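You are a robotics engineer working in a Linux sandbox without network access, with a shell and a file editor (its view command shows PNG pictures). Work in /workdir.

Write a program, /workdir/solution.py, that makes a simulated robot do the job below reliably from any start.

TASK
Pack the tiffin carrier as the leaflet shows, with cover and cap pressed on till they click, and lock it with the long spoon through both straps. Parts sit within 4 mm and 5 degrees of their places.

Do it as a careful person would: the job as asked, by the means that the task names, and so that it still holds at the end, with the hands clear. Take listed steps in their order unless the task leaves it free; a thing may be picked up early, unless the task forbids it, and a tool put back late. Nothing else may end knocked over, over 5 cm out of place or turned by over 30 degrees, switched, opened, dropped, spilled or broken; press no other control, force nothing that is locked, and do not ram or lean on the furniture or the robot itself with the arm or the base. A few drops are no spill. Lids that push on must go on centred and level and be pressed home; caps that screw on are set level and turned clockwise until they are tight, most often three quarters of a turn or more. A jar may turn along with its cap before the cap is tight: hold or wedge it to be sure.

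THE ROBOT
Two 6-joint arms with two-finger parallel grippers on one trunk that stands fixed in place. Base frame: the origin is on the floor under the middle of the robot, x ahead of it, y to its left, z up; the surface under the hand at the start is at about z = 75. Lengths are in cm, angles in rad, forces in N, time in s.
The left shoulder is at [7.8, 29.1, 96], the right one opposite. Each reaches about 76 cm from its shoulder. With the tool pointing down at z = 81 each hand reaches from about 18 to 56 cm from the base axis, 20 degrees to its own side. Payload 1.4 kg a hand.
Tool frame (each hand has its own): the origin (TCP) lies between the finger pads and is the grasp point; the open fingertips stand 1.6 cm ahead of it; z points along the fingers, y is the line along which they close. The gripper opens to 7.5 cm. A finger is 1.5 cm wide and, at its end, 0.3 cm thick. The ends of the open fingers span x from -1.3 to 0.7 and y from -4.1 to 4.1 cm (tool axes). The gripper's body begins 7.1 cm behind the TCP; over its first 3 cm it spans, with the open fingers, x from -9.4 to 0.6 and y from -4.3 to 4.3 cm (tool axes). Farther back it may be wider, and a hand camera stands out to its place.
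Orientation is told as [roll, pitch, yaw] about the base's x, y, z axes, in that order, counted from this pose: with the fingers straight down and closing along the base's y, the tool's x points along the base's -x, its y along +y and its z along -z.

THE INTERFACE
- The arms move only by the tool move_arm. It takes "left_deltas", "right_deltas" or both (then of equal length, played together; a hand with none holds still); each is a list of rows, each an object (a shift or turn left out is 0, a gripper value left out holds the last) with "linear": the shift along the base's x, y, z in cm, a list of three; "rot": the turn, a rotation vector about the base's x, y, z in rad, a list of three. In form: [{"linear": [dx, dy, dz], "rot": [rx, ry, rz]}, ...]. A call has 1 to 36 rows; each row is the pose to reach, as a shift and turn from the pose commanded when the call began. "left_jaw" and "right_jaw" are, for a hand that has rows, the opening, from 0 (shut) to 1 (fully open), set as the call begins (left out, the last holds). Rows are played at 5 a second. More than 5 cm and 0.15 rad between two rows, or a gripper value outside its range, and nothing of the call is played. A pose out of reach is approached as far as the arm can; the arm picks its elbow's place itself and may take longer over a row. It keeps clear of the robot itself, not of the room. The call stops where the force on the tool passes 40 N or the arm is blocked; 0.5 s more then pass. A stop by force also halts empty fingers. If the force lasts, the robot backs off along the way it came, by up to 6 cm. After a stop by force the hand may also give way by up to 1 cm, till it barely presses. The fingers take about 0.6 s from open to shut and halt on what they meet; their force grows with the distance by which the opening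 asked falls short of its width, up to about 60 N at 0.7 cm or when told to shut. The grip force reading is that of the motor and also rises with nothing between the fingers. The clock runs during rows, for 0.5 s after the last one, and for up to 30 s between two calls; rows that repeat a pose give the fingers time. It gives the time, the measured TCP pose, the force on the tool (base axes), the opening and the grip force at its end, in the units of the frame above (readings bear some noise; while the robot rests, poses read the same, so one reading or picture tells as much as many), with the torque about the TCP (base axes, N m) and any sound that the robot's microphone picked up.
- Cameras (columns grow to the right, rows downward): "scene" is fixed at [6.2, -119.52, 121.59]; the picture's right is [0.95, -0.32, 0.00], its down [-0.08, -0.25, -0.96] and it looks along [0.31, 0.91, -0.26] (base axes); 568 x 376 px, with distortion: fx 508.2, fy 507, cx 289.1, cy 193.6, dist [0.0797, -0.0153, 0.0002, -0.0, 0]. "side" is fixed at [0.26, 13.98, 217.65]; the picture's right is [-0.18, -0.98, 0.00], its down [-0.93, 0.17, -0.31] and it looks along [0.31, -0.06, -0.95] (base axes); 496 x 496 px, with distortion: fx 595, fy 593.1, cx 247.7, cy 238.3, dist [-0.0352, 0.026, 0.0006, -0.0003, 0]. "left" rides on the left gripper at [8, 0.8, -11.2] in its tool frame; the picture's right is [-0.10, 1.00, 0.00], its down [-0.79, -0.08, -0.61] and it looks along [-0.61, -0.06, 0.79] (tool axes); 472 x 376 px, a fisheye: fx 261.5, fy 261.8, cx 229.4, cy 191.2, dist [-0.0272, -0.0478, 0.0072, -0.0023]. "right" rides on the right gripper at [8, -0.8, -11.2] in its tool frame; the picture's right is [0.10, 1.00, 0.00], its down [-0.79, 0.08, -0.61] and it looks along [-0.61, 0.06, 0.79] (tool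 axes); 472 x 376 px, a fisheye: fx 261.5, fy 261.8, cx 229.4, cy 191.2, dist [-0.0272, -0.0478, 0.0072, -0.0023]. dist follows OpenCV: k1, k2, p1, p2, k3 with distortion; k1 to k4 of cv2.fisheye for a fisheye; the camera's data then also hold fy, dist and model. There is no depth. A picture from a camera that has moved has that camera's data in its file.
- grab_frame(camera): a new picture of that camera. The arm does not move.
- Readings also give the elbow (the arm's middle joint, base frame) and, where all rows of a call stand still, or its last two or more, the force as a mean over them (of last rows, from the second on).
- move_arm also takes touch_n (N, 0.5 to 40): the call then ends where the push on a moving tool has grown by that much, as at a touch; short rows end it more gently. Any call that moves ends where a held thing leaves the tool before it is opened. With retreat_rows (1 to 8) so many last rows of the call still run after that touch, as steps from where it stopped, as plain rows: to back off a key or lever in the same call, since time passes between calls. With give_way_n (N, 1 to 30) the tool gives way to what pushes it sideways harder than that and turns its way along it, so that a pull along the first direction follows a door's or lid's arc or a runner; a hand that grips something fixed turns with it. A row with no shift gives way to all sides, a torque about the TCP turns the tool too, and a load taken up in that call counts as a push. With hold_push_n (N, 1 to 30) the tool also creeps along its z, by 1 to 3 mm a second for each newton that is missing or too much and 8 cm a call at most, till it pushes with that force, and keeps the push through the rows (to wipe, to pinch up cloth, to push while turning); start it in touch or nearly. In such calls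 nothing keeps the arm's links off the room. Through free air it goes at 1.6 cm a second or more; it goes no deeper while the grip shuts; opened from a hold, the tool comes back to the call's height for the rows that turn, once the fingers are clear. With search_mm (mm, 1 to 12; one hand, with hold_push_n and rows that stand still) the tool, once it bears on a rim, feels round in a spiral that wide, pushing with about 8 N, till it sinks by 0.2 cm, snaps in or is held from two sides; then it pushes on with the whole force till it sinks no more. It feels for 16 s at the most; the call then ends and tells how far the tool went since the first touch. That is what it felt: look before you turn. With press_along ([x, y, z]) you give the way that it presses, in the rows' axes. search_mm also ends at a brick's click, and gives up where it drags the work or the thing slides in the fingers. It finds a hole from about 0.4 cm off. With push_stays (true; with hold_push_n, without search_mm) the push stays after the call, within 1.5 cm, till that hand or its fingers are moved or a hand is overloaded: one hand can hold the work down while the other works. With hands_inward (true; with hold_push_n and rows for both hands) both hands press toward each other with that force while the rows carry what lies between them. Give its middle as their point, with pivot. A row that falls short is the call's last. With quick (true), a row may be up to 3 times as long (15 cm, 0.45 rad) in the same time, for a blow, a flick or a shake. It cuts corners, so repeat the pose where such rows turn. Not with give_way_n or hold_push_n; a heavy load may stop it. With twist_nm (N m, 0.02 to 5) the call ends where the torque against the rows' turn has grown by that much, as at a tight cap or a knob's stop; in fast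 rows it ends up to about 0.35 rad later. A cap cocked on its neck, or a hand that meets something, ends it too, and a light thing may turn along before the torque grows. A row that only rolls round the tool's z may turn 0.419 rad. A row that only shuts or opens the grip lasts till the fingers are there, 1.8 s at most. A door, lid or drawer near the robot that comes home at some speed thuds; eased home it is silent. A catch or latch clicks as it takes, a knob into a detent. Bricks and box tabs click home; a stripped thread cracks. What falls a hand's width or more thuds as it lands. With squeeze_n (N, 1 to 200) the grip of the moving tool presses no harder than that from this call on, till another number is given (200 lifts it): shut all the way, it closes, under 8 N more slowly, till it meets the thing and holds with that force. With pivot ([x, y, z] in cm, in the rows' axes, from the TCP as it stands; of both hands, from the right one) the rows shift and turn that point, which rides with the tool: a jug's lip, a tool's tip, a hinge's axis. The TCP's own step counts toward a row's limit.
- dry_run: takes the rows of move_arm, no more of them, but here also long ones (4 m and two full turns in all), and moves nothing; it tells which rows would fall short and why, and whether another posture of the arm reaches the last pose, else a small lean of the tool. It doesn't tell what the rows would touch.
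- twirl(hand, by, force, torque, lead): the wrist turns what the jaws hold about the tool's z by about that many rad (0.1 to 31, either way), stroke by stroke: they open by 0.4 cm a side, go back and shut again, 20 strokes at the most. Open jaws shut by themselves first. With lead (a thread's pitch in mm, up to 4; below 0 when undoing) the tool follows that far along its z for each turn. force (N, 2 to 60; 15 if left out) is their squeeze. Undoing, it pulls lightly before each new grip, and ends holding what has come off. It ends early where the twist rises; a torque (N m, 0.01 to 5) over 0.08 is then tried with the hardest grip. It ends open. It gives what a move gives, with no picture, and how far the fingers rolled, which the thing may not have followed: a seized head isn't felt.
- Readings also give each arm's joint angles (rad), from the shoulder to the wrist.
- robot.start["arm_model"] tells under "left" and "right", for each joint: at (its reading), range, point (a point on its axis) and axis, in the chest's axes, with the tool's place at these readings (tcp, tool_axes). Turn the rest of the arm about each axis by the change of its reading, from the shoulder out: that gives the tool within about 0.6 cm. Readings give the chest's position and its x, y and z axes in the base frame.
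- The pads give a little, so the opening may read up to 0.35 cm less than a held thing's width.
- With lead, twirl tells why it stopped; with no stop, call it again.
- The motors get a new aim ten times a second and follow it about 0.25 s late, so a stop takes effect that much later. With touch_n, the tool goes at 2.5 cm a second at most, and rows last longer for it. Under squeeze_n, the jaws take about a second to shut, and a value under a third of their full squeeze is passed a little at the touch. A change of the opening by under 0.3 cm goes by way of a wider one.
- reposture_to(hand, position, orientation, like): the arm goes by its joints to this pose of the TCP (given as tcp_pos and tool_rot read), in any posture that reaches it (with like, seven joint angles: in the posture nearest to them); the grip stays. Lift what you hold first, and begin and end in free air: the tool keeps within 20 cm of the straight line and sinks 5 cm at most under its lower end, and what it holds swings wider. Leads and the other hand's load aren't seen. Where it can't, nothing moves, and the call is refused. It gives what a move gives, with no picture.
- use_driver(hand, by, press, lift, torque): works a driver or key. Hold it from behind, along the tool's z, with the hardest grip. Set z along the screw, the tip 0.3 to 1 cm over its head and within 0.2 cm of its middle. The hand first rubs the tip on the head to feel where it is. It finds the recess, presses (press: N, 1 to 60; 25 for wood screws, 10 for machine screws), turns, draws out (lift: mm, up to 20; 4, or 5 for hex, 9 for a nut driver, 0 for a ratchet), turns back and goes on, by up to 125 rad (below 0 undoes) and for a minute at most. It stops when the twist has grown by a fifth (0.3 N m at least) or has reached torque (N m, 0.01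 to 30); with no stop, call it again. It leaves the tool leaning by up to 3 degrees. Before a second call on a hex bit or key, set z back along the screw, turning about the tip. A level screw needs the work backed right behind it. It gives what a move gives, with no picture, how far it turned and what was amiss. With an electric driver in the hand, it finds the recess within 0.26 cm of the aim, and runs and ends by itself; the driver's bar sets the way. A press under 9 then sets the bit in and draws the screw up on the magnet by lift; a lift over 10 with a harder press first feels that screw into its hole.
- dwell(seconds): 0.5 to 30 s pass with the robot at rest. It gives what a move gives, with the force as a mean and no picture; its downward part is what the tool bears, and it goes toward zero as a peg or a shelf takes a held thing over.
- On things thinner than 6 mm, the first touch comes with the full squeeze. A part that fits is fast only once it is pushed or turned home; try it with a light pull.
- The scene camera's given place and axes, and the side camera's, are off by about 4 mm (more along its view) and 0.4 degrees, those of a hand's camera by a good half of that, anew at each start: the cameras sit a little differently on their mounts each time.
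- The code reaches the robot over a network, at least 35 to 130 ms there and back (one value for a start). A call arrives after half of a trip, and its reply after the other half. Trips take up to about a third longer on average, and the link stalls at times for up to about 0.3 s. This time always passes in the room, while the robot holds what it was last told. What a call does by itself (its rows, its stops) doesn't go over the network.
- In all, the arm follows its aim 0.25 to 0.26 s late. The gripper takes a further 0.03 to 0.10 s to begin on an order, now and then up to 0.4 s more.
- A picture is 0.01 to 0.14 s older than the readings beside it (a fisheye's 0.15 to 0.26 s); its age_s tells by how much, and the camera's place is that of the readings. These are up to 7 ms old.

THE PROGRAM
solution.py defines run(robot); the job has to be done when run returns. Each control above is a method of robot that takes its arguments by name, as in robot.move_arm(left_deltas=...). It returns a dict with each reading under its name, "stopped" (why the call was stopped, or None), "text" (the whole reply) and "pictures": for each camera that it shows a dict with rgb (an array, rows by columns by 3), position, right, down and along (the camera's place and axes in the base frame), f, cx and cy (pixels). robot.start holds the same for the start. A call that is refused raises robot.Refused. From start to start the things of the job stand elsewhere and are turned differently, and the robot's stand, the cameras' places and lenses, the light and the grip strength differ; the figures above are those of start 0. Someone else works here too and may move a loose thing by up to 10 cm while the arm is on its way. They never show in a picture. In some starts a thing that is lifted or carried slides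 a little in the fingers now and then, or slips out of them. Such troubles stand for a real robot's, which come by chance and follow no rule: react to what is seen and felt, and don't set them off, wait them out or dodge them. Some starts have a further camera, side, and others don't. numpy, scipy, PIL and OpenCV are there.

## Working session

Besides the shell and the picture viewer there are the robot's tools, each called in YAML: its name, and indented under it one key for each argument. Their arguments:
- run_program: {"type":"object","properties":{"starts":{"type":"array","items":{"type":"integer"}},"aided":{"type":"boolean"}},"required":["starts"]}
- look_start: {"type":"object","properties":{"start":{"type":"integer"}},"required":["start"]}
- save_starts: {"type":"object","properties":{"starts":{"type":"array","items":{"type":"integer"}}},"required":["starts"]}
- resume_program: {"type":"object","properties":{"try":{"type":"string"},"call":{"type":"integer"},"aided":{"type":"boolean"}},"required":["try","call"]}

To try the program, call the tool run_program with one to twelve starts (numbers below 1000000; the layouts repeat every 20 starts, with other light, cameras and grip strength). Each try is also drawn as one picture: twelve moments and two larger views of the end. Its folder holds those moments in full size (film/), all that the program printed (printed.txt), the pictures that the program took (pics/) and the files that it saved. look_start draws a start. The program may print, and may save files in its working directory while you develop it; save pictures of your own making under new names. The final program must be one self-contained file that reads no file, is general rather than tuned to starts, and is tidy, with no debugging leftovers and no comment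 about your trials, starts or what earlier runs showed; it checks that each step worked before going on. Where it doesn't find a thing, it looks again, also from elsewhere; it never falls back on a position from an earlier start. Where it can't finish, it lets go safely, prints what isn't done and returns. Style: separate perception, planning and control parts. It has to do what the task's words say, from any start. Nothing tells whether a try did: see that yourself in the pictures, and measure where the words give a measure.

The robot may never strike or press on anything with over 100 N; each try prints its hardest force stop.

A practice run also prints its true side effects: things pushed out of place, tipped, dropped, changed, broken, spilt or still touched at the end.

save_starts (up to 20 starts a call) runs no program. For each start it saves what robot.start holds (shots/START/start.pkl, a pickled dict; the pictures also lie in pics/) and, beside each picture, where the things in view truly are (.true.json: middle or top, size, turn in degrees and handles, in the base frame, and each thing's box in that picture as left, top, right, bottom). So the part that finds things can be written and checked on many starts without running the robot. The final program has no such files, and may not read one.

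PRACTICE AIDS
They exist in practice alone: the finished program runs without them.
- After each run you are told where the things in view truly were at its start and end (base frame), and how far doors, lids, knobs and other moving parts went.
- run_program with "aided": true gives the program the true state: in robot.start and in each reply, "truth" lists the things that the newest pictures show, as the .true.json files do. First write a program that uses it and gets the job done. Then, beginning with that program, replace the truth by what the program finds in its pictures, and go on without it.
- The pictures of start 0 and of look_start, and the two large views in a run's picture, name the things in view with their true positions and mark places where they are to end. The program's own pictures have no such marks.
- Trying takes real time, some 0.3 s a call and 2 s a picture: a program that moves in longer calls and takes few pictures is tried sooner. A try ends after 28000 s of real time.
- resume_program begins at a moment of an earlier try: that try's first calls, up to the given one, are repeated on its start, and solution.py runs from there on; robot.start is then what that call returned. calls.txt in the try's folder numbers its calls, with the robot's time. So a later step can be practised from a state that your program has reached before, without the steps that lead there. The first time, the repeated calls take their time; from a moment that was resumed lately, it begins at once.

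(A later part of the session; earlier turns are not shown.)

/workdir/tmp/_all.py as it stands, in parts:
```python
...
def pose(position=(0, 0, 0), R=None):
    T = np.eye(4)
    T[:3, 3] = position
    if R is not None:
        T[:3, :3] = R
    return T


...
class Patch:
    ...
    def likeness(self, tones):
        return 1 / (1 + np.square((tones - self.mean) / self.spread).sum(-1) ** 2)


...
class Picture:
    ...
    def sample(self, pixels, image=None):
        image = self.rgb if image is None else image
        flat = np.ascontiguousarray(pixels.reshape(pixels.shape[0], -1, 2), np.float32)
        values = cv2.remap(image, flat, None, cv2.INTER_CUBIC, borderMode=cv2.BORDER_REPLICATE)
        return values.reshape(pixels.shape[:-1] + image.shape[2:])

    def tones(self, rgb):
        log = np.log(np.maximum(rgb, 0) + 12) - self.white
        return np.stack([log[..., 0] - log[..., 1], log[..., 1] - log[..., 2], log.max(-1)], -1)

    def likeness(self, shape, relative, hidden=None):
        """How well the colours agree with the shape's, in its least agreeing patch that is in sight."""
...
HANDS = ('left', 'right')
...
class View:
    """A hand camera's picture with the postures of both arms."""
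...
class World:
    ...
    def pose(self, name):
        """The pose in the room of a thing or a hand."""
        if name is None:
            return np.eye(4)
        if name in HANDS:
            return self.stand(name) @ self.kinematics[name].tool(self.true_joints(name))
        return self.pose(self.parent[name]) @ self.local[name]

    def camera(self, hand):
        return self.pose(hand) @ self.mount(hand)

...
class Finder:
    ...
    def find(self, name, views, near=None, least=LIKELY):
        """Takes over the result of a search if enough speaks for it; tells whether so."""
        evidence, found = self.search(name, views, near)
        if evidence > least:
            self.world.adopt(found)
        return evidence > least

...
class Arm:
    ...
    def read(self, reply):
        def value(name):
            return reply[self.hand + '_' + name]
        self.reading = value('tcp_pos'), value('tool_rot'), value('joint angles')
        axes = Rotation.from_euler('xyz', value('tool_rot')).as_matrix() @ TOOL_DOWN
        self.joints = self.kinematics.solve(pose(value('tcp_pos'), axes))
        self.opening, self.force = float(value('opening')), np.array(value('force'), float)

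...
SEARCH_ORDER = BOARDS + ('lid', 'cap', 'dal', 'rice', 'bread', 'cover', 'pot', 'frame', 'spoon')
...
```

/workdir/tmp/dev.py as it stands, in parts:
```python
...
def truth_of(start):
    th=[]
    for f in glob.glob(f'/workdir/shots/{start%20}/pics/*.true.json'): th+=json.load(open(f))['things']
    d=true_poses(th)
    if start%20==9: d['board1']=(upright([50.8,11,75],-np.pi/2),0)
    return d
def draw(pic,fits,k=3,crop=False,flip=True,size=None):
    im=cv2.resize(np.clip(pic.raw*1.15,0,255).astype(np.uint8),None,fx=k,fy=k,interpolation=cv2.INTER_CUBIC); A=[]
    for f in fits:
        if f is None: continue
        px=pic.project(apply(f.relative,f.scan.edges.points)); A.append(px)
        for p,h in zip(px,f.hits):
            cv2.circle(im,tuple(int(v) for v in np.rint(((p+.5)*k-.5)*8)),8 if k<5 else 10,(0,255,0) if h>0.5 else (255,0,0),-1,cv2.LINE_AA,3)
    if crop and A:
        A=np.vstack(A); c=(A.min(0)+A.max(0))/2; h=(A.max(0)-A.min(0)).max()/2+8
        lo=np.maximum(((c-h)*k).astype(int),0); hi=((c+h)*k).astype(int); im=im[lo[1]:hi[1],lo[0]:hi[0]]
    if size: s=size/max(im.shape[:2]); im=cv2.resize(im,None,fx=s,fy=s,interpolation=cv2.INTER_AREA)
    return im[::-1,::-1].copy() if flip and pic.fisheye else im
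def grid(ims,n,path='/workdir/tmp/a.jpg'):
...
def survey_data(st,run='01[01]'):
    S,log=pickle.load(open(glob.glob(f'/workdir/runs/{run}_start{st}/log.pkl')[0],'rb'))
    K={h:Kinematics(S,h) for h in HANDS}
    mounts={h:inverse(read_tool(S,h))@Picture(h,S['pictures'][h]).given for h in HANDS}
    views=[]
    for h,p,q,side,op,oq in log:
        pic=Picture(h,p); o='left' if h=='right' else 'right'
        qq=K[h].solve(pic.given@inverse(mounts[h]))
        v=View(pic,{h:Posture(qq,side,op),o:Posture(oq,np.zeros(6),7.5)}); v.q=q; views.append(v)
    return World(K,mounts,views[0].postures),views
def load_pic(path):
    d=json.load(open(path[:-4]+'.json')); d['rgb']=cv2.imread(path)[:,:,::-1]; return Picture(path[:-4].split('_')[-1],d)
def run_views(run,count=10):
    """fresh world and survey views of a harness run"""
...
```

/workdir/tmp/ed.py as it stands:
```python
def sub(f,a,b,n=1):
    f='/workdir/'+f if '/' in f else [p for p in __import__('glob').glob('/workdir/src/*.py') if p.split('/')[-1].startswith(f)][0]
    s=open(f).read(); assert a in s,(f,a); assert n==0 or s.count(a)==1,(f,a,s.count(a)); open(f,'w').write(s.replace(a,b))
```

View /workdir/tmp/a.jpg

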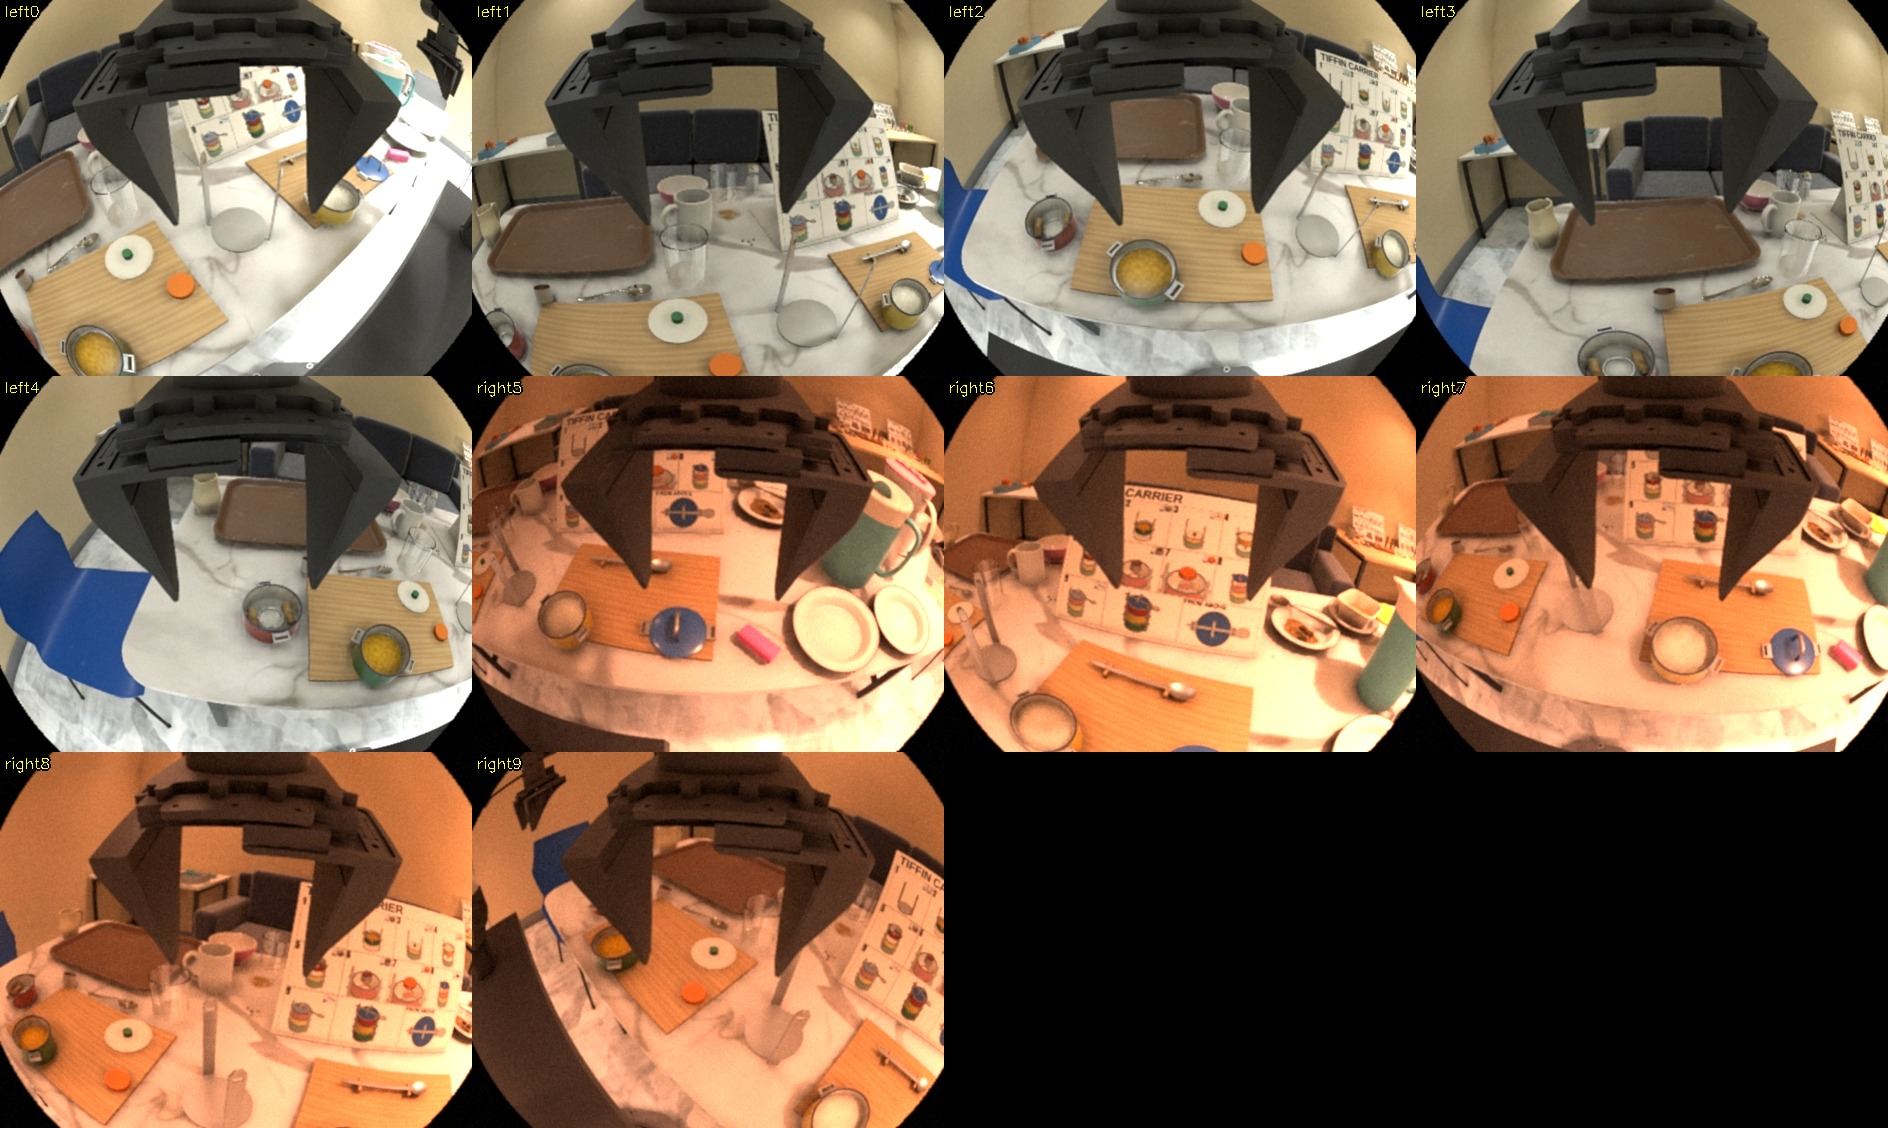

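```bash
cd /workdir; cat src/d_fit.py
```

```text
# ======================================================================================
# Perception 2: pictures, and fitting a shape's edges to a picture.
# ======================================================================================

def colour_levels(rgb):
    """How much each pixel is of each named colour; axis -1 follows ANY, DARK, ORANGE and so on."""
    log = np.log(np.maximum(rgb, 0) + 12.0)
    r, g, b = log[..., 0], log[..., 1], log[..., 2]
    return np.stack([0 * r, -(r + g) / 2, r - 0.6 * g - 0.4 * b, g - r, b - r, r - g, 1.6 * g - 0.6 * r - b, r - b], -1)


class Picture:
    def __init__(self, camera, data):
        self.camera = camera
        self.raw = np.asarray(data['rgb'], np.float32)
        self.rgb = cv2.GaussianBlur(self.raw, (0, 0), 0.55)
        self.smooth = cv2.GaussianBlur(self.raw, (0, 0), 1.0)
        self.focal = np.array([data['f'], data.get('fy', data['f'])], float)
        self.centre = np.array([data['cx'], data['cy']], float)
        self.dist = np.concatenate([np.asarray(data.get('dist', []), float), np.zeros(5)])
        self.fisheye = data.get('model') == 'fisheye'
        u, _, v = np.linalg.svd(np.array([data['right'], data['down'], data['along']], float).T)
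        self.given = pose(data['position'], u @ v)
        grain = np.linalg.norm(self.rgb[:, 2:] - self.rgb[:, :-2], axis=-1)[self.rgb[:, 1:-1].min(-1) > 40]
        self.noise = max(0.4, 0.3 * float(np.percentile(grain, 35))) if grain.size else 1.0
        logs = np.log(self.rgb[:230:3, ::3].reshape(-1, 3) + 12)
        pale = (np.ptp(logs, axis=1) < 0.3) & (logs.mean(1) > np.log(102)) & (logs.max(1) < np.log(262))
        self.white = np.median(logs[pale], 0) if pale.sum() > 200 else np.full(3, np.log(165), np.float32)

    def project(self, points):
        x, y, z = points[..., 0], points[..., 1], points[..., 2]
        k = self.dist
        if self.fisheye:
            r = np.hypot(x, y) + 1e-9
            angle = np.minimum(np.arctan2(r, z), 1.25)
            t = angle * angle
            scale = angle * (1 + t * (k[0] + t * (k[1] + t * (k[2] + t * k[3])))) / r
            a, b = x * scale, y * scale
        else:
            z = np.maximum(z, 1e-3)
            a, b = np.clip(x / z, -1.2, 1.2), np.clip(y / z, -1.2, 1.2)
            t = a * a + b * b
            scale = 1 + t * (k[0] + t * (k[1] + t * k[4]))
            a, b = (a * scale + 2 * k[2] * a * b + k[3] * (t + 2 * a * a),
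                    b * scale + k[2] * (t + 2 * b * b) + 2 * k[3] * a * b)
        return np.stack([a, b], -1) * self.focal + self.centre

    def holds(self, pixels, margin=4):
        height, width = self.rgb.shape[:2]
        inside = (pixels > margin).all(-1) & (pixels[..., 0] < width - 1 - margin) & (pixels[..., 1] < height - 1 - margin)
        if self.fisheye:
            inside &= np.linalg.norm((pixels - self.centre) / self.focal, axis=-1) < 0.915 - margin / self.focal[0]
        return inside

    def sample(self, pixels, image=None):
        image = self.rgb if image is None else image
        flat = np.ascontiguousarray(pixels.reshape(pixels.shape[0], -1, 2), np.float32)
        values = cv2.remap(image, flat, None, cv2.INTER_CUBIC, borderMode=cv2.BORDER_REPLICATE)
        return values.reshape(pixels.shape[:-1] + image.shape[2:])

    def tones(self, rgb):
        log = np.log(np.maximum(rgb, 0) + 12) - self.white
        return np.stack([log[..., 0] - log[..., 1], log[..., 1] - log[..., 2], log.max(-1)], -1)

    def likeness(self, shape, relative, hidden=None):
        """How well the colours agree with the shape's, in its least agreeing patch that is in sight."""
        eye, likeness = inverse(relative)[:3, 3], 1.0
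        for patch in shape.patches:
            at = apply(relative, patch.points)
            pixels = self.project(at)
            seen = patch.facing(eye) & self.holds(pixels) & ~shape.hides(patch.points, eye)
            if hidden is not None:
                seen &= ~hidden(at)
            if seen.sum() >= 6:
                likeness = min(likeness, float(patch.likeness(self.tones(self.sample(pixels[seen][None]))).mean()))
        return likeness


class Scan:
    """The edges that a picture shows across each edge point of a shape, within some pixels (coarser ones close by)."""
    STEP, KEPT, CLUTTER, FINEST = 0.5, 5, 0.12, 17.0

    def __init__(self, picture, edges, relative, reach):
        at = apply(relative, edges.points)
        pixels = picture.project(at)
        slope = np.stack([(picture.project(at + 0.01 * axis) - pixels) / 0.01 for axis in relative[:3, :3].T], -1)
        tangent = np.einsum('nij,nj->ni', slope, edges.along)
        scale = np.linalg.norm(slope, axis=(1, 2)) / np.sqrt(2)
        usable = picture.holds(pixels) & (np.linalg.norm(tangent, axis=1) > 0.22 * scale)
        self.edges, self.pixels, slope = edges[usable], pixels[usable], slope[usable]
        self.count = len(self.edges)
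        if self.count < 6:
            self.count = 0
            return
        tangent = unit(tangent[usable])
        normal = tangent[:, ::-1] * (1, -1)
        pull = np.einsum('nij,ni->nj', slope, normal)
        side = np.where((pull * self.edges.outward).sum(1) < 0, -1.0, 1.0)[:, None]
        coarse = np.maximum(scale[usable] / self.FINEST, 1)[:, None]
        self.normal, pull = normal * side * coarse, pull * side / coarse
        self.jacobian = np.hstack([pull, np.cross(self.edges.points, pull)])
        self.weight = self.edges.weight * min(1.0, float(np.median(scale[usable])) / 9.0)
        self._find(picture, tangent, reach)

    def _find(self, picture, tangent, reach):
        offsets = np.arange(-reach - 2.5, reach + 2.6, self.STEP)
        lines = self.pixels[:, None] + offsets[None, :, None] * self.normal[:, None]
        profile = sum(picture.sample(lines + t * tangent[:, None]) for t in (-1.3, 0, 1.3)) / 3
        size = np.linalg.norm(profile[:, 5:-3] - profile[:, 3:-5], axis=-1)
        levels = np.take_along_axis(colour_levels(profile), self.edges.colour[:, None, None], -1)[..., 0]
        drop = levels[:, 1:-7] - levels[:, 7:-1]
        fitting = np.where(self.edges.colour[:, None] == ANY, 1.0, np.clip(drop / 0.12, 0, 1))
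        left, middle, right = size[:, :-2], size[:, 1:-1], size[:, 2:]
        ratio = (middle / (2.2 * picture.noise)) ** 3
        contrast = middle / (profile[:, 5:-5].mean(-1) + 25)
        strength = ratio / (1 + ratio) * contrast / (contrast + 0.05) * fitting[:, 1:-1]
        strength = np.where((middle >= left) & (middle > right), strength, 0)
        place = offsets[5:-5] + self.STEP * 0.5 * (left - right) / np.minimum(left - 2 * middle + right, -1e-6)
        best = np.argsort(-strength, axis=1)[:, :max(self.KEPT, int(reach * 0.6))]
        self.strength = np.take_along_axis(strength, best, 1)
        self.place = np.where(self.strength > 0, np.take_along_axis(place, best, 1), 99.0)

    def match(self, shifts, width):
        """For shifts (..., points): the support that each found edge gives each point."""
        return self.strength * np.exp(-0.5 * ((shifts[..., None] - self.place) / width) ** 2)

    def score(self, support):
        return (np.log1p(support.sum(-1) / self.CLUTTER) * self.weight).sum(-1)

    def climb(self, twists, mean, stiffness, widths):
        """Moves each trial twist uphill; returns the twists, their scores and their information."""
        for width in widths:
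            support = self.match(twists @ self.jacobian.T, width)
            total = support.sum(-1)
            target = (support * self.place).sum(-1) / (total + 1e-12)
            trust = TRUST * self.weight * total / (total + self.CLUTTER) / width ** 2
            information = (self.jacobian.T * trust[:, None]) @ self.jacobian
            force = (trust * target) @ self.jacobian + stiffness @ mean
            twists = np.linalg.solve(information + stiffness, force[..., None])[..., 0]
        off = twists - mean
        scores = TRUST * self.score(self.match(twists @ self.jacobian.T, widths[-1])) - 0.5 * ((off @ stiffness) * off).sum(1)
        return twists, scores, information

    def promising(self, mean, spread, reach, rng, count):
        """The best of many twists drawn from the prior."""
        draws = rng.standard_normal((2500, 6)) * rng.uniform(0.4, 1.3, (2500, 1))
        twists = mean + draws @ np.linalg.cholesky(spread + 1e-12 * np.eye(6)).T
        grid = np.arange(-reach - 4, reach + 4.1, self.STEP)
        table = np.log1p(self.match(grid[:, None] + np.zeros(self.count), 1.0 + reach / 16).sum(-1) / self.CLUTTER) * self.weight
        index = np.clip(np.rint((twists @ self.jacobian.T - grid[0]) / self.STEP), 0, len(grid) - 1).astype(int)
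        scores = TRUST * table[index, np.arange(self.count)].sum(1) - 0.25 * (draws ** 2).sum(1)
        return np.vstack([mean, twists[np.argsort(-scores)[:count]]])


TRUST = 0.5


class Fit:
    """A shape's pose in a camera's axes, what the picture tells of it, and how well its edges agree."""

    def __init__(self, relative, information, scan, twist, score):
        self.relative, self.information, self.scan, self.score = relative, information, scan, score
        self.hits = np.minimum(scan.match(scan.jacobian @ twist, 0.75).max(-1) / 0.55, 1)
        self.count = scan.count

    def share(self, group=None):
        chosen = np.ones(self.count, bool) if group is None else self.scan.edges.group == group
        weight = self.scan.edges.weight[chosen]
        return float((self.hits[chosen] * weight).sum() / (weight.sum() + 2.0))


def fit_shape(picture, shape, expected, spread, hidden=None):
    """Finds the shape near its expected pose; spread is the covariance of a twist of that pose."""
    def scan_at(relative, reach):
        edges = shape.edges(inverse(relative)[:3, 3])
        if hidden is not None:
            edges = edges[~hidden(apply(relative, edges.points))]
        return Scan(picture, edges, relative, reach)

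    stiffness = np.linalg.inv(spread + 1e-10 * np.eye(6))
    scan = scan_at(expected, 3)
    if not scan.count:
        return None
    sway = np.sqrt(((scan.jacobian @ spread) * scan.jacobian).sum(1))
    reach = int(np.clip(2.8 * np.percentile(sway, 85) + 2, 3, 26))
    rng = np.random.default_rng(0)
    relative = expected
    for reach, count in ([(reach, 24), (6, 8)] if reach > 8 else [(reach, 12)]) + [(3, 0)]:
        scan = scan_at(relative, reach)
        if not scan.count:
            return None
        mean = twist_between(relative, expected)
        if count == 0:
            trials, widths = np.zeros((1, 6)), (0.8, 0.6, 0.5, 0.5, 0.5)
        elif relative is expected:
            trials, widths = scan.promising(mean, spread, reach, rng, count), (2.2, 1.8, 1.4, 1.1, 0.9, 0.7, 0.7)[reach < 6:]
        else:
            near = np.linalg.inv(stiffness + scan.jacobian.T @ scan.jacobian / (scan.count * 1.5))
            trials, widths = scan.promising(np.zeros(6), near, reach, rng, count), (1.4, 1.1, 0.9, 0.7, 0.7)
        twists, scores, information = scan.climb(trials, mean, stiffness, widths)
        best = int(np.argmax(scores))
        relative = twisted(relative, twists[best])
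    return Fit(relative, information[best], scan, twists[best], float(scores[best]))
```

```bash
cd /workdir; export OMP_NUM_THREADS=1 OPENBLAS_NUM_THREADS=1; cat > tmp/y2.py <<'E'
from dev import *
seen={}
for d in sorted(glob.glob('/workdir/runs/*_start*')):
    st=int(d.split('start')[-1])
    if os.path.exists(d+'/pics/000_left.png') and len(glob.glob(d+'/pics/*.png'))>12 and st not in seen: seen[st]=d
for st in range(20):
    seen.setdefault(st,f'/workdir/shots/{st}')
rows=[]
for st,d in sorted(seen.items()):
    for h in HANDS:
        fs=sorted(glob.glob(d+f'/pics/*_{h}.png'))[:6]
        G=[];Wt=[];N=[];sat=[]
        for f in fs:
            p=load_pic(f); g=p.raw[300:372,190:270].reshape(-1,3).mean(0); G.append(g); Wt.append(p.white); N.append(p.noise); sat.append((p.raw[:230].max(-1)>252).mean())
        G=np.array(G);Wt=np.array(Wt)
        lg=np.log(G); c=np.stack([lg[:,0]-lg[:,1],lg[:,1]-lg[:,2]],1); w=np.stack([Wt[:,0]-Wt[:,1],Wt[:,1]-Wt[:,2]],1)
        rows.append((st,h,np.median(G,0),np.median(c,0),c.std(0),np.median(w,0),w.std(0),np.median(N),np.mean(sat)))
rows.sort(key=lambda r:r[3].sum())
print(len(rows))
for r in rows[:10]+rows[len(rows)//2-3:len(rows)//2+3]+rows[-14:]: print(r[0],r[1],r[2].round(),r[3],r[4],r[5],r[6],'%.1f %.2f'%r[7:])
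pickle.dump(rows,open('casts.pkl','wb'))
E
cd tmp; python y2.py
```

```text
144
33 left [17. 22. 23.] [-0.28 -0.06] [0.02 0.01] [-0.11 -0.04] [0.03 0.01] 1.1 0.02
33 right [24. 25. 25.] [-0.06  0.  ] [0.01 0.02] [-0.05 -0.01] [0.01 0.02] 1.0 0.01
49 left [39. 42. 41.] [-0.07  0.02] [0.02 0.03] [-0.08 -0.03] [0.01 0.01] 1.1 0.02
67 left [23. 24. 23.] [-0.04  0.03] [0.01 0.01] [-0.04 -0.01] [0.01 0.02] 0.8 0.00
10 left [19. 21. 20.] [-0.06  0.05] [0. 0.] [-0.05  0.  ] [0. 0.] 0.8 0.00
49 right [24. 25. 24.] [-0.05  0.04] [0.01 0.02] [-0.04  0.01] [0.01 0.02] 0.6 0.00
62 right [17. 17. 17.] [-0.02  0.01] [0.01 0.02] [-0.01  0.01] [0.01 0.01] 0.6 0.00
3 left [32. 33. 32.] [-0.04  0.04] [0. 0.] [-0.02  0.01] [0. 0.] 0.8 0.00
71 right [26. 26. 26.] [-0.01  0.01] [0.03 0.03] [-0.   -0.01] [0.01 0.01] 0.9 0.00
71 left [25. 25. 23.] [-0.01  0.03] [0.02 0.03] [-0.  0.] [0.01 0.02] 1.1 0.00
44 right [21. 19. 17.] [0.07 0.11] [0.01 0.03] [0.05 0.07] [0.01 0.01] 0.6 0.00
64 left [34. 32. 28.] [0.04 0.15] [0.01 0.03] [0.03 0.08] [0.01 0.01] 0.7 0.04
4 left [25. 24. 21.] [0.07 0.12] [0. 0.] [0.02 0.05] [0. 0.] 0.8 0.00
48 right [18. 17. 15.] [0.04 0.16] [0.01 0.02] [0.02 0.08] [0.01 0.02] 0.8 0.00
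31 right [26. 25. 22.] [0.06 0.13] [0.01 0.02] [0.04 0.08] [0.01 0.02] 0.6 0.00
70 left [38. 36. 32.] [0.05 0.15] [0.01 0.02] [0.02 0.07] [0.01 0.02] 0.6 0.01
35 left [25. 23. 19.] [0.08 0.21] [0.01 0.03] [0.04 0.1 ] [0.01 0.01] 0.6 0.01
52 left [33. 30. 24.] [0.08 0.22] [0.01 0.02] [0.04 0.12] [0.01 0.01] 1.1 0.03
5 right [28. 26. 21.] [0.07 0.22] [0.01 0.01] [0.04 0.13] [0.   0.01] 0.7 0.01
44 left [18. 15. 13.] [0.13 0.18] [0.02 0.03] [0.07 0.07] [0.01 0.01] 0.8 0.00
53 right [41. 37. 30.] [0.12 0.19] [0.02 0.03] [0.08 0.12] [0.01 0.01] 1.0 0.01
66 right [34. 29. 25.] [0.14 0.17] [0.02 0.03] [0.1 0.1] [0.01 0.02] 0.7 0.00
30 left [26. 22. 19.] [0.14 0.18] [0.02 0.02] [0.08 0.09] [0.01 0.01] 0.9 0.02
66 left [32. 27. 23.] [0.16 0.17] [0.01 0.02] [0.1  0.09] [0.01 0.01] 0.6 0.01
6 left [30. 26. 21.] [0.13 0.2 ] [0. 0.] [0.08 0.1 ] [0. 0.] 1.0 0.04
48 left [21. 18. 15.] [0.14 0.19] [0.01 0.03] [0.08 0.08] [0.01 0.01] 0.8 0.00
56 right [33. 31. 22.] [0.09 0.33] [0.02 0.03] [0.03 0.17] [0.01 0.01] 1.1 0.00
2 left [30. 24. 19.] [0.22 0.26] [0. 0.] [0.1  0.11] [0. 0.] 1.1 0.00
15 right [36. 27. 21.] [0.28 0.27] [0. 0.] [0.15 0.12] [0. 0.] 0.9 0.01
64 right [44. 25. 15.] [0.58 0.51] [0.02 0.04] [0. 0.] [0.   0.09] 1.2 0.23
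```

```bash
cd /workdir; export OMP_NUM_THREADS=1 OPENBLAS_NUM_THREADS=1; grep -n "Picture(\|fisheye\|\.tones(\|\.white\|likeness" src/*.py | cut -c1-170; cat tmp/s3.py; cat tmp/ed.py; cat > tmp/y3.py <<'E'
from dev import *
for run,h in (('041_start64','right'),('041_start64','left')):
  for f in sorted(glob.glob(f'/workdir/runs/{run}/pics/*_{h}.png'))[1:7]:
    p=load_pic(f); body=np.log(p.raw[300:372,190:270].mean((0,1))+12); cast=0.72*(body-body.mean())
    logs=np.log(p.rgb[:230:3,::3].reshape(-1,3)+12)
    pale=(np.ptp(logs-cast,axis=1)<0.3)&(logs.mean(1)>np.log(102))&(logs.max(1)<np.log(262))
    w=np.median(logs[pale],0)
    print(f[-13:],-np.diff(cast),pale.sum(),-np.diff(w),np.exp(w)-12)
p=load_pic(sorted(glob.glob(f'/workdir/runs/041_start64/pics/*_right.png'))[3])
logs=p.rgb[:230].reshape(-1,3); l=np.log(logs+12)
E
cd tmp; python y3.py
```

```text
src/c_models.py:13:    def likeness(self, tones):
src/d_fit.py:23:        self.fisheye = data.get('model') == 'fisheye'
src/d_fit.py:30:        self.white = np.median(logs[pale], 0) if pale.sum() > 200 else np.full(3, np.log(165), np.float32)
src/d_fit.py:35:        if self.fisheye:
src/d_fit.py:53:        if self.fisheye:
src/d_fit.py:64:        log = np.log(np.maximum(rgb, 0) + 12) - self.white
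src/d_fit.py:67:    def likeness(self, shape, relative, hidden=None):
src/d_fit.py:69:        eye, likeness = inverse(relative)[:3, 3], 1.0
src/d_fit.py:77:                likeness = min(likeness, float(patch.likeness(self.tones(self.sample(pixels[seen][None]))).mean()))
src/d_fit.py:78:        return likeness
src/f_world.py:272:        fit.likeness = view.picture.likeness(SHAPES[name], fit.relative, hidden)
src/g_find.py:31:        return (patch.likeness(self.picture.tones(self.rgb)) * self.seen).astype(np.float32)
src/g_find.py:89:    colours = [patch.likeness(picture.tones(picture.smooth)) for patch in shape.patches]
src/g_find.py:112:    leads = [(fit.share() * min(1.0, picture.likeness(shape, fit.relative) / 0.4), relative) for fit, relative in fits if fit]
src/g_find.py:135:    return 0.0 if fit is None else agreement(fit) * min(1.0, fit.likeness / 0.4)
src/l_rig.py:17:        mounts = {hand: inverse(arm.kinematics.tool(arm.joints)) @ Picture(hand, robot.start['pictures'][hand]).given
src/l_rig.py:29:        picture = Picture(hand, self.robot.grab_frame(camera=hand)['pictures'][hand])
from dev import *
from multiprocessing import Pool
_t=Finder._test; EV=[]
def test(self,trial,name,*a):
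    e=_t(self,trial,name,*a); EV.append((e,trial.pose(name)[:3,3])); return e
Finder._test=test
def one(st):
    W,views=survey_data(st); tr=truth_of(st); F=Finder(W); s='%d'%st; t=time.time()
    for n in SEARCH_ORDER:
        EV.clear(); ok=F.find(n,views)
        if not ok: s+=' %s MISSING'%n; continue
        p=W.pose(n)[:3,3]; ri=[e for e,q in EV if np.linalg.norm(q-p)>3]
        s+=' %s %.1f'%(n[:3],max(e for e,q in EV))+('(%.1f)'%max(ri) if ri and max(ri)>0.1 and n not in BOARDS else '')
    if 'board2' in W.local and W.local['board1'][1,3]<W.local['board2'][1,3]: tr['board1'],tr['board2']=tr['board2'],tr['board1']
    s+=' %.0fs'%(time.time()-t)
    for n in W.local:
        T=W.pose(n); d=(T-tr[n][0])[:3,3]; dy=0 if n in ROUND else wrap(yaw_of(T)-yaw_of(tr[n][0]),2*np.pi if n=='spoon' else np.pi); dt=np.degrees(tilt_of(T))-tr[n][1]
        if np.linalg.norm(d)>0.8 or abs(dy)>0.06 or abs(dt)>3: s+='\n    BAD %s %s yaw %.2f tilt %.0f/%.0f'%(n,d,dy,np.degrees(tilt_of(T)),tr[n][1])
    print(s,flush=True); return W
if __name__=='__main__':
  sts=[int(a) for a in sys.argv[1:]] or range(20,40)
  with Pool(2) as p: R=p.map(one,sts,1)
  if len(sts)==20: pickle.dump(dict(zip(sts,R)),open('worlds.pkl','wb'))
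def sub(f,a,b,n=1):
    f='/workdir/'+f if '/' in f else [p for p in __import__('glob').glob('/workdir/src/*.py') if p.split('/')[-1].startswith(f)][0]
    s=open(f).read(); assert a in s,(f,a); assert n==0 or s.count(a)==1,(f,a,s.count(a)); open(f,'w').write(s.replace(a,b))
016_right.png [0.3 0.2] 3918 [0.4  0.29] [183.92 119.32  86.49]
019_right.png [0.3  0.21] 3301 [0.42 0.33] [208.19 133.14  92.24]
022_right.png [0.31 0.23] 4331 [0.41 0.3 ] [203.84 131.87  94.37]
024_right.png [0.31 0.23] 3754 [0.43 0.32] [211.6  134.13  93.7 ]
027_right.png [0.31 0.24] 4791 [0.41 0.31] [210.84 136.28  96.68]
045_right.png [0.3 0.2] 4122 [0.4  0.29] [180.97 116.99  84.56]
/004_left.png [0.02 0.07] 4982 [0.03 0.08] [185.41 179.72 164.59]
/007_left.png [0.03 0.09] 6042 [0.04 0.1 ] [153.   146.59 130.84]
/009_left.png [0.02 0.08] 7169 [0.02 0.07] [171.88 168.9  156.79]
/012_left.png [0.03 0.09] 5434 [0.03 0.09] [153.4  148.54 134.88]
/014_left.png [0.02 0.06] 7075 [0.01 0.05] [173.01 171.46 161.71]
/033_left.png [0.02 0.07] 5150 [0.03 0.09] [184.1  177.81 162.07]
```

```bash
cd /workdir/tmp; export OMP_NUM_THREADS=1 OPENBLAS_NUM_THREADS=1; cat > e.py <<'E'
from ed import sub
sub('d_','''        logs = np.log(self.rgb[:230:3, ::3].reshape(-1, 3) + 12)
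        pale = (np.ptp(logs, axis=1) < 0.3) & (logs.mean(1) > np.log(102)) & (logs.max(1) < np.log(262))
        self.white = np.median(logs[pale], 0) if pale.sum() > 200 else np.full(3, np.log(165), np.float32)

    def project(self, points):
        x, y, z = points[..., 0], points[..., 1], points[..., 2]
        k = self.dist
        if self.fisheye:
            r = np.hypot(x, y) + 1e-9
            angle = np.minimum(np.arctan2(r, z), 1.25)
            t = angle * angle
            scale = angle * (1 + t * (k[0] + t * (k[1] + t * (k[2] + t * k[3])))) / r
            a, b = x * scale, y * scale
        else:
            z = np.maximum(z, 1e-3)
            a, b = np.clip(x / z, -1.2, 1.2), np.clip(y / z, -1.2, 1.2)
            t = a * a + b * b
            scale = 1 + t * (k[0] + t * (k[1] + t * k[4]))
            a, b = (a * scale + 2 * k[2] * a * b + k[3] * (t + 2 * a * a),
                    b * scale + k[2] * (t + 2 * b * b) + 2 * k[3] * a * b)
        return np.stack([a, b], -1) * self.focal + self.centre
''','''        self.white = self._white()

    def _white(self):
        """The log colour of the pale things in view; the gripper's grey body, at the bottom, tells the colour cast."""
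        body = np.log(self.raw[-76:-4, 190:270].mean((0, 1)) + 12)
        cast = 0.85 * (body - body.mean())
        logs = np.log(self.rgb[:230:3, ::3].reshape(-1, 3) + 12)
        pale = (np.ptp(logs - cast, axis=1) < 0.28) & (logs.mean(1) > np.log(102)) & (logs.max(1) < np.log(262))
        return np.median(logs[pale], 0) if pale.sum() > 200 else cast + np.float32(np.log(165))

    def project(self, points):
        k, r = self.dist, np.hypot(points[..., 0], points[..., 1]) + 1e-9
        angle = np.minimum(np.arctan2(r, points[..., 2]), 1.25)
        t = angle * angle
        scale = angle * (1 + t * (k[0] + t * (k[1] + t * (k[2] + t * k[3])))) / r
        return points[..., :2] * scale[..., None] * self.focal + self.centre
''')
sub('d_','''        if self.fisheye:
            inside &= np.linalg.norm((pixels - self.centre) / self.focal, axis=-1) < 0.915 - margin / self.focal[0]
        return inside
''','''        return inside & (np.linalg.norm((pixels - self.centre) / self.focal, axis=-1) < 0.915 - margin / self.focal[0])
''')
sub('d_','''        self.dist = np.concatenate([np.asarray(data.get('dist', []), float), np.zeros(5)])
        self.fisheye = data.get('model') == 'fisheye'
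''','''        self.dist = np.append(np.asarray(data.get('dist', []), float), np.zeros(4))
''')
sub('d_','''class Picture:
''','''class Picture:
    """A picture of a hand's fisheye camera."""

''')
sub('d_','''    def tones(self, rgb):
        log = np.log(np.maximum(rgb, 0) + 12) - self.white
        return np.stack([log[..., 0] - log[..., 1], log[..., 1] - log[..., 2], log.max(-1)], -1)
''','''    def resemblance(self, patch, rgb):
        """How like a patch some of its colours are; a red or blue at the top of the scale may be stronger than it shows."""
        r, g, b = np.moveaxis(np.log(np.maximum(rgb, 0) + 12) - self.white, -1, 0)
        cut = (rgb > 248) & (rgb[..., 1:2] < 248)
        r = np.where(cut[..., 0], np.maximum(r, g + patch.mean[0]), r)
        b = np.where(cut[..., 2], np.maximum(b, g - patch.mean[1]), b)
        return patch.likeness(np.stack([r - g, g - b, np.max([r, g, b], 0)], -1))
''')
sub('d_',"float(patch.likeness(self.tones(self.sample(pixels[seen][None]))).mean())","float(self.resemblance(patch, self.sample(pixels[seen][None])).mean())")
sub('g_',"(patch.likeness(self.picture.tones(self.rgb)) * self.seen)","(self.picture.resemblance(patch, self.rgb) * self.seen)")
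sub('g_',"[patch.likeness(picture.tones(picture.smooth)) for","[picture.resemblance(patch, picture.smooth) for")
sub('tmp/dev.py',"if flip and pic.fisheye else","if flip else")
E
python e.py; cat > y4.py <<'E'
from dev import *
import s3
from s3 import EV
W,views=run_views('041_start64',10); F=s3.Finder(W); tr=truth_of(64)
views=[s3.View(s3.load_pic(f),v.postures) for f,v in zip([f for f in sorted(glob.glob('/workdir/runs/041_start64/pics/*.png')) if '/000_' not in f],views)]
for n in SEARCH_ORDER:
    EV.clear(); ok=F.find(n,views)
    if not ok: print(n,'MISSING'); continue
    p=W.pose(n)[:3,3]; ri=[e for e,q in EV if np.linalg.norm(q-p)>3]
    print(n,'%.1f'%max(e for e,q in EV),'%.1f'%max(ri+[0]),p,tr[n][0][:3,3])
E
python y4.py
```

```text
board1 3.0 2.3 [40.81 20.94 75.  ] [40.8 21.  75. ]
board2 2.3 0.0 [ 43.13 -34.45  75.  ] [ 43.  -34.2  75. ]
lid 1.2 0.0 [ 35.04 -43.76  75.8 ] [ 35.   -43.5   75.85]
cap 3.1 0.0 [37.8   7.66 75.79] [37.6  7.7 75.8]
dal 2.4 0.0 [32.83 25.08 75.82] [32.7 25.  75.8]
rice 2.3 0.0 [ 34.23 -23.84  75.83] [ 34.3 -23.8  75.8]
bread 1.2 0.0 [40.48 43.64 75.01] [40.4 43.5 75. ]
cover 4.2 0.0 [47.46 12.52 75.79] [47.3 12.5 75.8]
pot 1.1 0.0 [52.64 36.58 75.73] [53.  36.4 75.6]
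frame 3.5 0.0 [41.81 -6.63 75.04] [41.9 -6.7 75. ]
== find spoon True (array([ 49.15, -32.71,  77.18]), array([-0.,  0.,  1.]))
spoon 2.1 0.0 [ 49.15 -32.71  77.18] [ 49.2  -32.8   76.95]
```

```bash
cd /workdir/tmp; export OMP_NUM_THREADS=1 OPENBLAS_NUM_THREADS=1; cp worlds.pkl worlds_bak.pkl; python - <<'E'
s=open('dev.py').read()
s=s.replace("        pic=Picture(h,p); o=","        if os.environ.get('CAST'):\n            g=[(1.4,1,0.72),(0.72,1,1.35),(0.85,1.15,0.85),(1.15,0.85,1.2),(1.1,1.1,0.65)][(st+(h=='left')*2)%5]; p=dict(p); p['rgb']=np.clip(p['rgb']*np.array(g),0,255).astype(np.uint8)\n        pic=Picture(h,p); o=")
open('dev.py','w').write(s)
E
time python s3.py 2>&1 | grep -v "^==" | cut -c1-220
```

```text
21 boa 2.9 boa 2.1 lid 1.8 cap 1.8 dal 2.4 ric 2.9 bre 1.9 cov 4.5 pot 3.1 fra 3.8 spo 2.3 25s
20 boa 3.1 boa 2.8 lid 2.4 cap 2.5 dal 2.2 ric 3.0 bre 1.1 cov 2.7 pot 1.9 fra 3.9 spo 2.9 28s
    BAD pot [ 0.24 -0.17  0.01] yaw 0.00 tilt 5/0
22 boa 3.3 boa 2.9 lid 3.2 cap 2.0 dal 2.4 ric 3.2 bre 1.3 cov 4.1 pot 1.7(0.2) fra 3.9(0.5) spo 3.3(0.4) 26s
23 boa 2.9 boa 2.3 lid 2.2 cap 2.4 dal 2.8 ric 3.1 bre 1.0 cov 3.3 pot 0.9 fra 4.4(0.7) spo 3.4(0.3) 29s
24 boa 3.1 boa 2.4 lid 1.1 cap 3.3 dal 2.3 ric 2.6 bre 1.3 cov 4.4 pot 0.9 fra 4.0 spo 2.5(0.1) 29s
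25 boa 3.5 boa 3.3 lid 2.3 cap 1.8 dal 2.8 ric 3.6 bre 2.1 cov 4.6 pot 1.6 fra 3.6(0.2) spo 2.8(0.9) 29s
26 boa 2.4 boa 2.5 lid 1.1 cap 1.4 dal 2.0 ric 2.3 bre 1.1 cov 2.9 pot 1.1 fra 3.5(0.1) spo 2.5 27s
    BAD cap [-0.15  0.04 -0.  ] yaw 0.00 tilt 12/17
27 boa 3.5 boa 1.7 lid 1.6 cap 4.1 dal 2.1 ric 2.8 bre 2.0 cov 2.9 pot 2.0 fra 3.6 spo 1.8 28s
28 boa 3.3 boa 2.4 lid 1.6 cap 3.4 dal 3.1 ric 2.9 bre 2.4 cov 4.2 pot 3.7(0.2) fra 4.2 spo 1.9 25s
29 boa 3.2 boa 1.8 lid 1.7 cap 2.9 dal 2.7 ric 3.2 bre 2.6 cov 3.2 pot 2.7 fra 3.9 spo 1.3(0.2) 27s
30 boa 2.4 boa 2.3 lid 1.4 cap 3.4 dal 3.2 ric 2.4 bre 2.4 cov 4.0 pot 2.5 fra 3.6 spo 1.9 28s
31 boa 3.1 boa 1.2 lid 2.6 cap 1.7 dal 1.6 ric 2.5 bre 0.6 cov 4.1 pot 1.8 fra 3.7 spo 3.3(0.8) 31s
32 boa 3.4 boa 2.9 lid 2.5 cap 1.9 dal 2.4 ric 3.0 bre 1.5 cov 3.8 pot 1.8 fra 3.5 spo 2.3 28s
33 boa 2.8 boa 2.0 lid 1.1 cap 3.4 dal 2.5 ric 3.1 bre 1.4 cov 4.2 pot 1.9 fra 3.5(0.2) spo 2.4 34s
34 boa 3.3 boa 2.0 lid 1.5 cap 3.1 dal 2.3 ric 3.0 bre 2.2 cov 4.9 pot 3.1 fra 3.8 spo 2.0 30s
35 boa 3.0 boa 2.8 lid 1.6 cap 3.8 dal 3.0 ric 3.1 bre 2.9 cov 4.4 pot 2.7 fra 4.2(0.3) spo 2.0 27s
    BAD pot [-0.11 -0.03  0.  ] yaw 0.00 tilt 3/0
36 boa 2.8 boa 2.8 lid 2.2 cap 2.1 dal 2.6 ric 2.6 bre 2.2 cov 4.2 pot 1.9 fra 3.9 spo 2.0(1.0) 26s
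37 boa 3.1 boa 1.9 lid 2.8 cap 3.1 dal 2.1 ric 2.8 bre 1.1 cov 4.0 pot 2.6 fra 4.2(0.5) spo 2.7 28s
38 boa 3.4 boa 2.7 lid 1.6 cap 3.1 dal 2.5 ric 2.9 bre 2.0 cov 2.6 pot 4.2 fra 3.9(0.5) spo 2.2 30s
39 boa 3.0 boa 2.3 lid 2.5 cap 1.7 dal 1.6 ric 1.4 bre 0.7 cov 3.6(0.1) pot 2.4 fra 3.7 spo 3.0 33s
real	4m55.578s
user	9m21.728s
sys	0m2.911s
```

```bash
cd /workdir/tmp; export OMP_NUM_THREADS=1 OPENBLAS_NUM_THREADS=1; cp worlds.pkl worlds_bak.pkl; time CAST=1 python s3.py 2>&1 | grep -v "^==" | cut -c1-220; cp worlds_bak.pkl worlds.pkl
```

```text
21 boa 2.9 boa 2.2 lid 1.9 cap 1.8 dal 2.3 ric 2.9 bre 1.8 cov 4.5 pot 2.6 fra 3.9 spo 2.4 28s
20 boa 3.0 boa 2.7 lid 2.4 cap 2.4 dal 2.2 ric 2.9 bre 1.1 cov 2.7 pot 1.9 fra 4.0 spo 2.7 28s
    BAD pot [ 0.15 -0.17  0.01] yaw 0.00 tilt 5/0
22 boa 3.3 boa 2.9 lid 3.2 cap 2.0 dal 2.4 ric 3.2 bre 1.3 cov 4.2 pot 1.7(0.2) fra 3.9(0.6) spo 3.1 27s
23 boa 2.9 boa 2.3 lid 2.2 cap 2.4 dal 2.8 ric 3.1 bre 1.0 cov 3.2 pot 0.9 fra 4.5 spo 3.5(0.2) 30s
24 boa 2.9 boa 2.4 lid 1.1 cap 3.3 dal 2.3 ric 2.5 bre 1.3 cov 3.7 pot 0.9 fra 4.0(0.3) spo 2.4 33s
25 boa 3.5 boa 3.3 lid 2.2 cap 1.8 dal 2.8 ric 3.6 bre 2.1 cov 4.6 pot 1.6 fra 3.5(0.4) spo 2.7(1.0) 31s
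26 boa 2.4 boa 2.4 lid 1.1 cap 1.3 dal 1.8 ric 2.2 bre 1.1 cov 2.9 pot 1.1 fra 3.5(0.2) spo 2.4 29s
27 boa 3.4 boa 1.7 lid 1.6 cap 4.1 dal 2.1 ric 2.8 bre 2.0 cov 3.0 pot 2.0 fra 3.6 spo 1.4 28s
28 boa 3.3 boa 2.3 lid 1.7 cap 3.4 dal 3.1 ric 3.0 bre 2.4 cov 4.2 pot 3.5(0.2) fra 4.2 spo 2.1 25s
29 boa 3.1 boa 1.8 lid 1.7 cap 2.9 dal 2.7 ric 3.1 bre 2.6 cov 3.2 pot 2.7 fra 3.9 spo 1.3 25s
30 boa 2.4 boa 2.2 lid 1.3 cap 3.3 dal 3.2 ric 2.4 bre 2.4 cov 4.0 pot 2.5 fra 3.6(0.6) spo 2.0 26s
31 boa 3.1 boa 1.2 lid 2.6 cap 1.7 dal 1.6 ric 2.5 bre 0.7 cov 4.0 pot 1.7 fra 3.7 spo 3.2(1.0) 29s
32 boa 3.3 boa 2.9 lid 2.5 cap 1.9 dal 2.4 ric 3.0 bre 1.5 cov 3.8 pot 1.7 fra 3.5 spo 2.1 28s
33 boa 2.8 boa 2.1 lid 1.1 cap 3.4 dal 2.5 ric 3.1 bre 1.4 cov 4.2 pot 1.9 fra 3.6(0.2) spo 2.5 32s
34 boa 3.3 boa 2.0 lid 1.5 cap 3.1 dal 2.2 ric 2.9 bre 2.2 cov 4.7 pot 3.3 fra 3.8 spo 2.0 31s
35 boa 2.9 boa 2.7 lid 1.5 cap 3.7 dal 3.0 ric 3.1 bre 2.9 cov 4.4 pot 2.7 fra 4.2(0.3) spo 1.7 26s
    BAD pot [ 0.12 -0.08 -0.01] yaw 0.00 tilt 3/0
36 boa 2.9 boa 2.7 lid 2.2 cap 2.0 dal 2.6 ric 2.7 bre 2.2 cov 4.1 pot 1.9 fra 3.9 spo 2.0(1.1) 27s
37 boa 3.1 boa 1.8 lid 2.8 cap 3.1 dal 2.1 ric 2.8 bre 1.1 cov 4.0 pot 2.6 fra 4.2 spo 2.2 27s
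38 boa 3.4 boa 2.7 lid 1.6 cap 2.8 dal 2.5 ric 2.9 bre 2.0 cov 2.5 pot 4.2 fra 3.9(0.5) spo 2.2 29s
39 boa 2.9 boa 1.5 lid 2.4 cap 1.7 dal 1.4 ric 1.6 bre 0.4 cov 2.5 pot 2.4 fra 3.8 spo 3.0 31s
real	4m50.459s
user	9m27.047s
sys	0m2.746s
```

```bash
cd /workdir; export OMP_NUM_THREADS=1 OPENBLAS_NUM_THREADS=1; rm -rf tmp/src_042; cp -r src tmp/src_042; cat tmp/build.sh; sh tmp/build.sh; wc solution.py; python -c "import ast;ast.parse(open('solution.py').read())"; python -m pyflakes solution.py 2>&1 | head; head -30 solution.py; grep -n "print(\|open(\|pickle\.\|truth" solution.py; cat src/p_job.py
```

```text
#!/bin/bash
cat /workdir/src/*.py > /workdir/solution.py; python3 -m pyflakes /workdir/solution.py 2>/dev/null; wc /workdir/solution.py
  2905  17788 152608 /workdir/solution.py
  2905  17788 152608 solution.py
python3.13: No module named pyflakes
import copy
import functools
import itertools
import re

import numpy as np
import cv2
from scipy.sparse import csr_matrix
from scipy.sparse.csgraph import dijkstra
from scipy.spatial import ConvexHull, KDTree
from scipy.spatial.transform import Rotation

# ======================================================================================
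# Geometry: poses are 4x4 matrices, twists are (shift, turn) in the pose's own axes.
# ======================================================================================

X, Y, Z = np.eye(3)
TOOL_DOWN = np.diag([-1.0, 1.0, -1.0])


def unit(v):
    return v / (np.linalg.norm(v, axis=-1, keepdims=True) + 1e-12)


def skew(v):
    return np.array([[0, -v[2], v[1]], [v[2], 0, -v[0]], [-v[1], v[0], 0]])


def turn(w):
    angle = float(np.sqrt(np.dot(w, w)))
2815:            print('Stopped:', trouble)
2817:        print('Not done: ' + ', '.join(self.todo) if self.todo else 'The carrier is packed and locked.')
2834:                print('Taking it up again:', trouble)
2901:                print('While letting go:', trouble)


# ======================================================================================
# The job.
# ======================================================================================

class Job:
    MOST_TROUBLES, MOST_ROUNDS = 12, 36

    def __init__(self, robot):
        self.rig = Rig(robot)
        self.world, self.planner, self.watch = self.rig.world, self.rig.planner, Watch(self.rig)
        self.hands = Handling(self.watch)
        self.todo, self.transfer = list(ORDER), None

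    def run(self):
        try:
            self.watch.discover()
            self.persist(self.place_frame)
            while self.todo:
                self.persist(self.pack, self.todo[0])
                del self.todo[0]
            self.persist(self.inspect)
        except Exception as trouble:
            print('Stopped:', trouble)
            self.let_go()
        print('Not done: ' + ', '.join(self.todo) if self.todo else 'The carrier is packed and locked.')

    def persist(self, step, *arguments):
        """Repeats a step till it reports that its aim is met, clearing up after each trouble."""
        troubled, troubles, self.planner.barred = False, 0, []
        for _ in range(self.MOST_ROUNDS):
            try:
                if troubled:
                    self.hands.recover()
                    troubled = False
                self.watch.catch_up()
                if step(*arguments):
                    return
            except Trouble as trouble:
                troubled, troubles = True, troubles + 1
                if troubles > self.MOST_TROUBLES:
                    raise
                print('Taking it up again:', trouble)
                if self.transfer:
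                    self.planner.failed.append(self.transfer)
                    self.transfer = None
        raise Trouble('too many attempts')

    def carry_out(self, transfer):
        self.transfer = transfer
        if transfer is None:
            raise Trouble('no way to go on was found')
        if self.world.parent[transfer.name] not in HANDS:
            self.hands.pick(transfer)
            if transfer.final or transfer.goal is None:
                return
        if transfer.final:
            self.hands.seat(transfer)
        else:
            self.hands.set_down(transfer)
        self.transfer = None

    def place_frame(self):
        """Gets the frame to a place where all parts can be brought to it."""
        if self.transfer is None and 'frame' in self.hands.put_down and self.planner.stands_level('frame'):
            return True
        transfer = self.planner.toward_station()
        if transfer is None and self.world.parent['frame'] is None:
            return True
        self.carry_out(transfer)
        return False

    def pack(self, name):
        if self.hands.is_home(name):
            return True
        transfer = self.planner.toward_seat(name)
        if transfer is None:
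            self.planner.barred = []
            self.watch.lost.update({name} - set(self.world.held()))
        self.carry_out(transfer)
        return False

    def inspect(self):
        """A last look at the finished carrier, with the hands clear of it."""
        if not self.pack('spoon'):
            return False
        for view in self.watch.views_of(self.world.pose('lid')[:3, 3], 24, 1):
            self.watch.observe(view, ['frame', 'lid', 'spoon'])
        for hand in HANDS:
            self.watch.park(hand)
        self.todo = [name for name in ORDER if not self.hands.is_home(name)]
        return 'spoon' not in self.todo

    def let_go(self):
        """Puts down whatever is held and takes both hands away."""
        for attempt in range(5):
            try:
                self.hands.recover()
                for name in self.world.held():
                    transfer = self.planner.to_spot(name) if attempt < 3 else None
                    if transfer is None:
                        self.hands.leave_here(name)
                        self.hands.recover()
                    else:
                        self.carry_out(transfer)
                for hand in HANDS:
                    self.watch.park(hand)
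                return
            except Trouble as trouble:
                print('While letting go:', trouble)


def run(robot):
    Job(robot).run()
```

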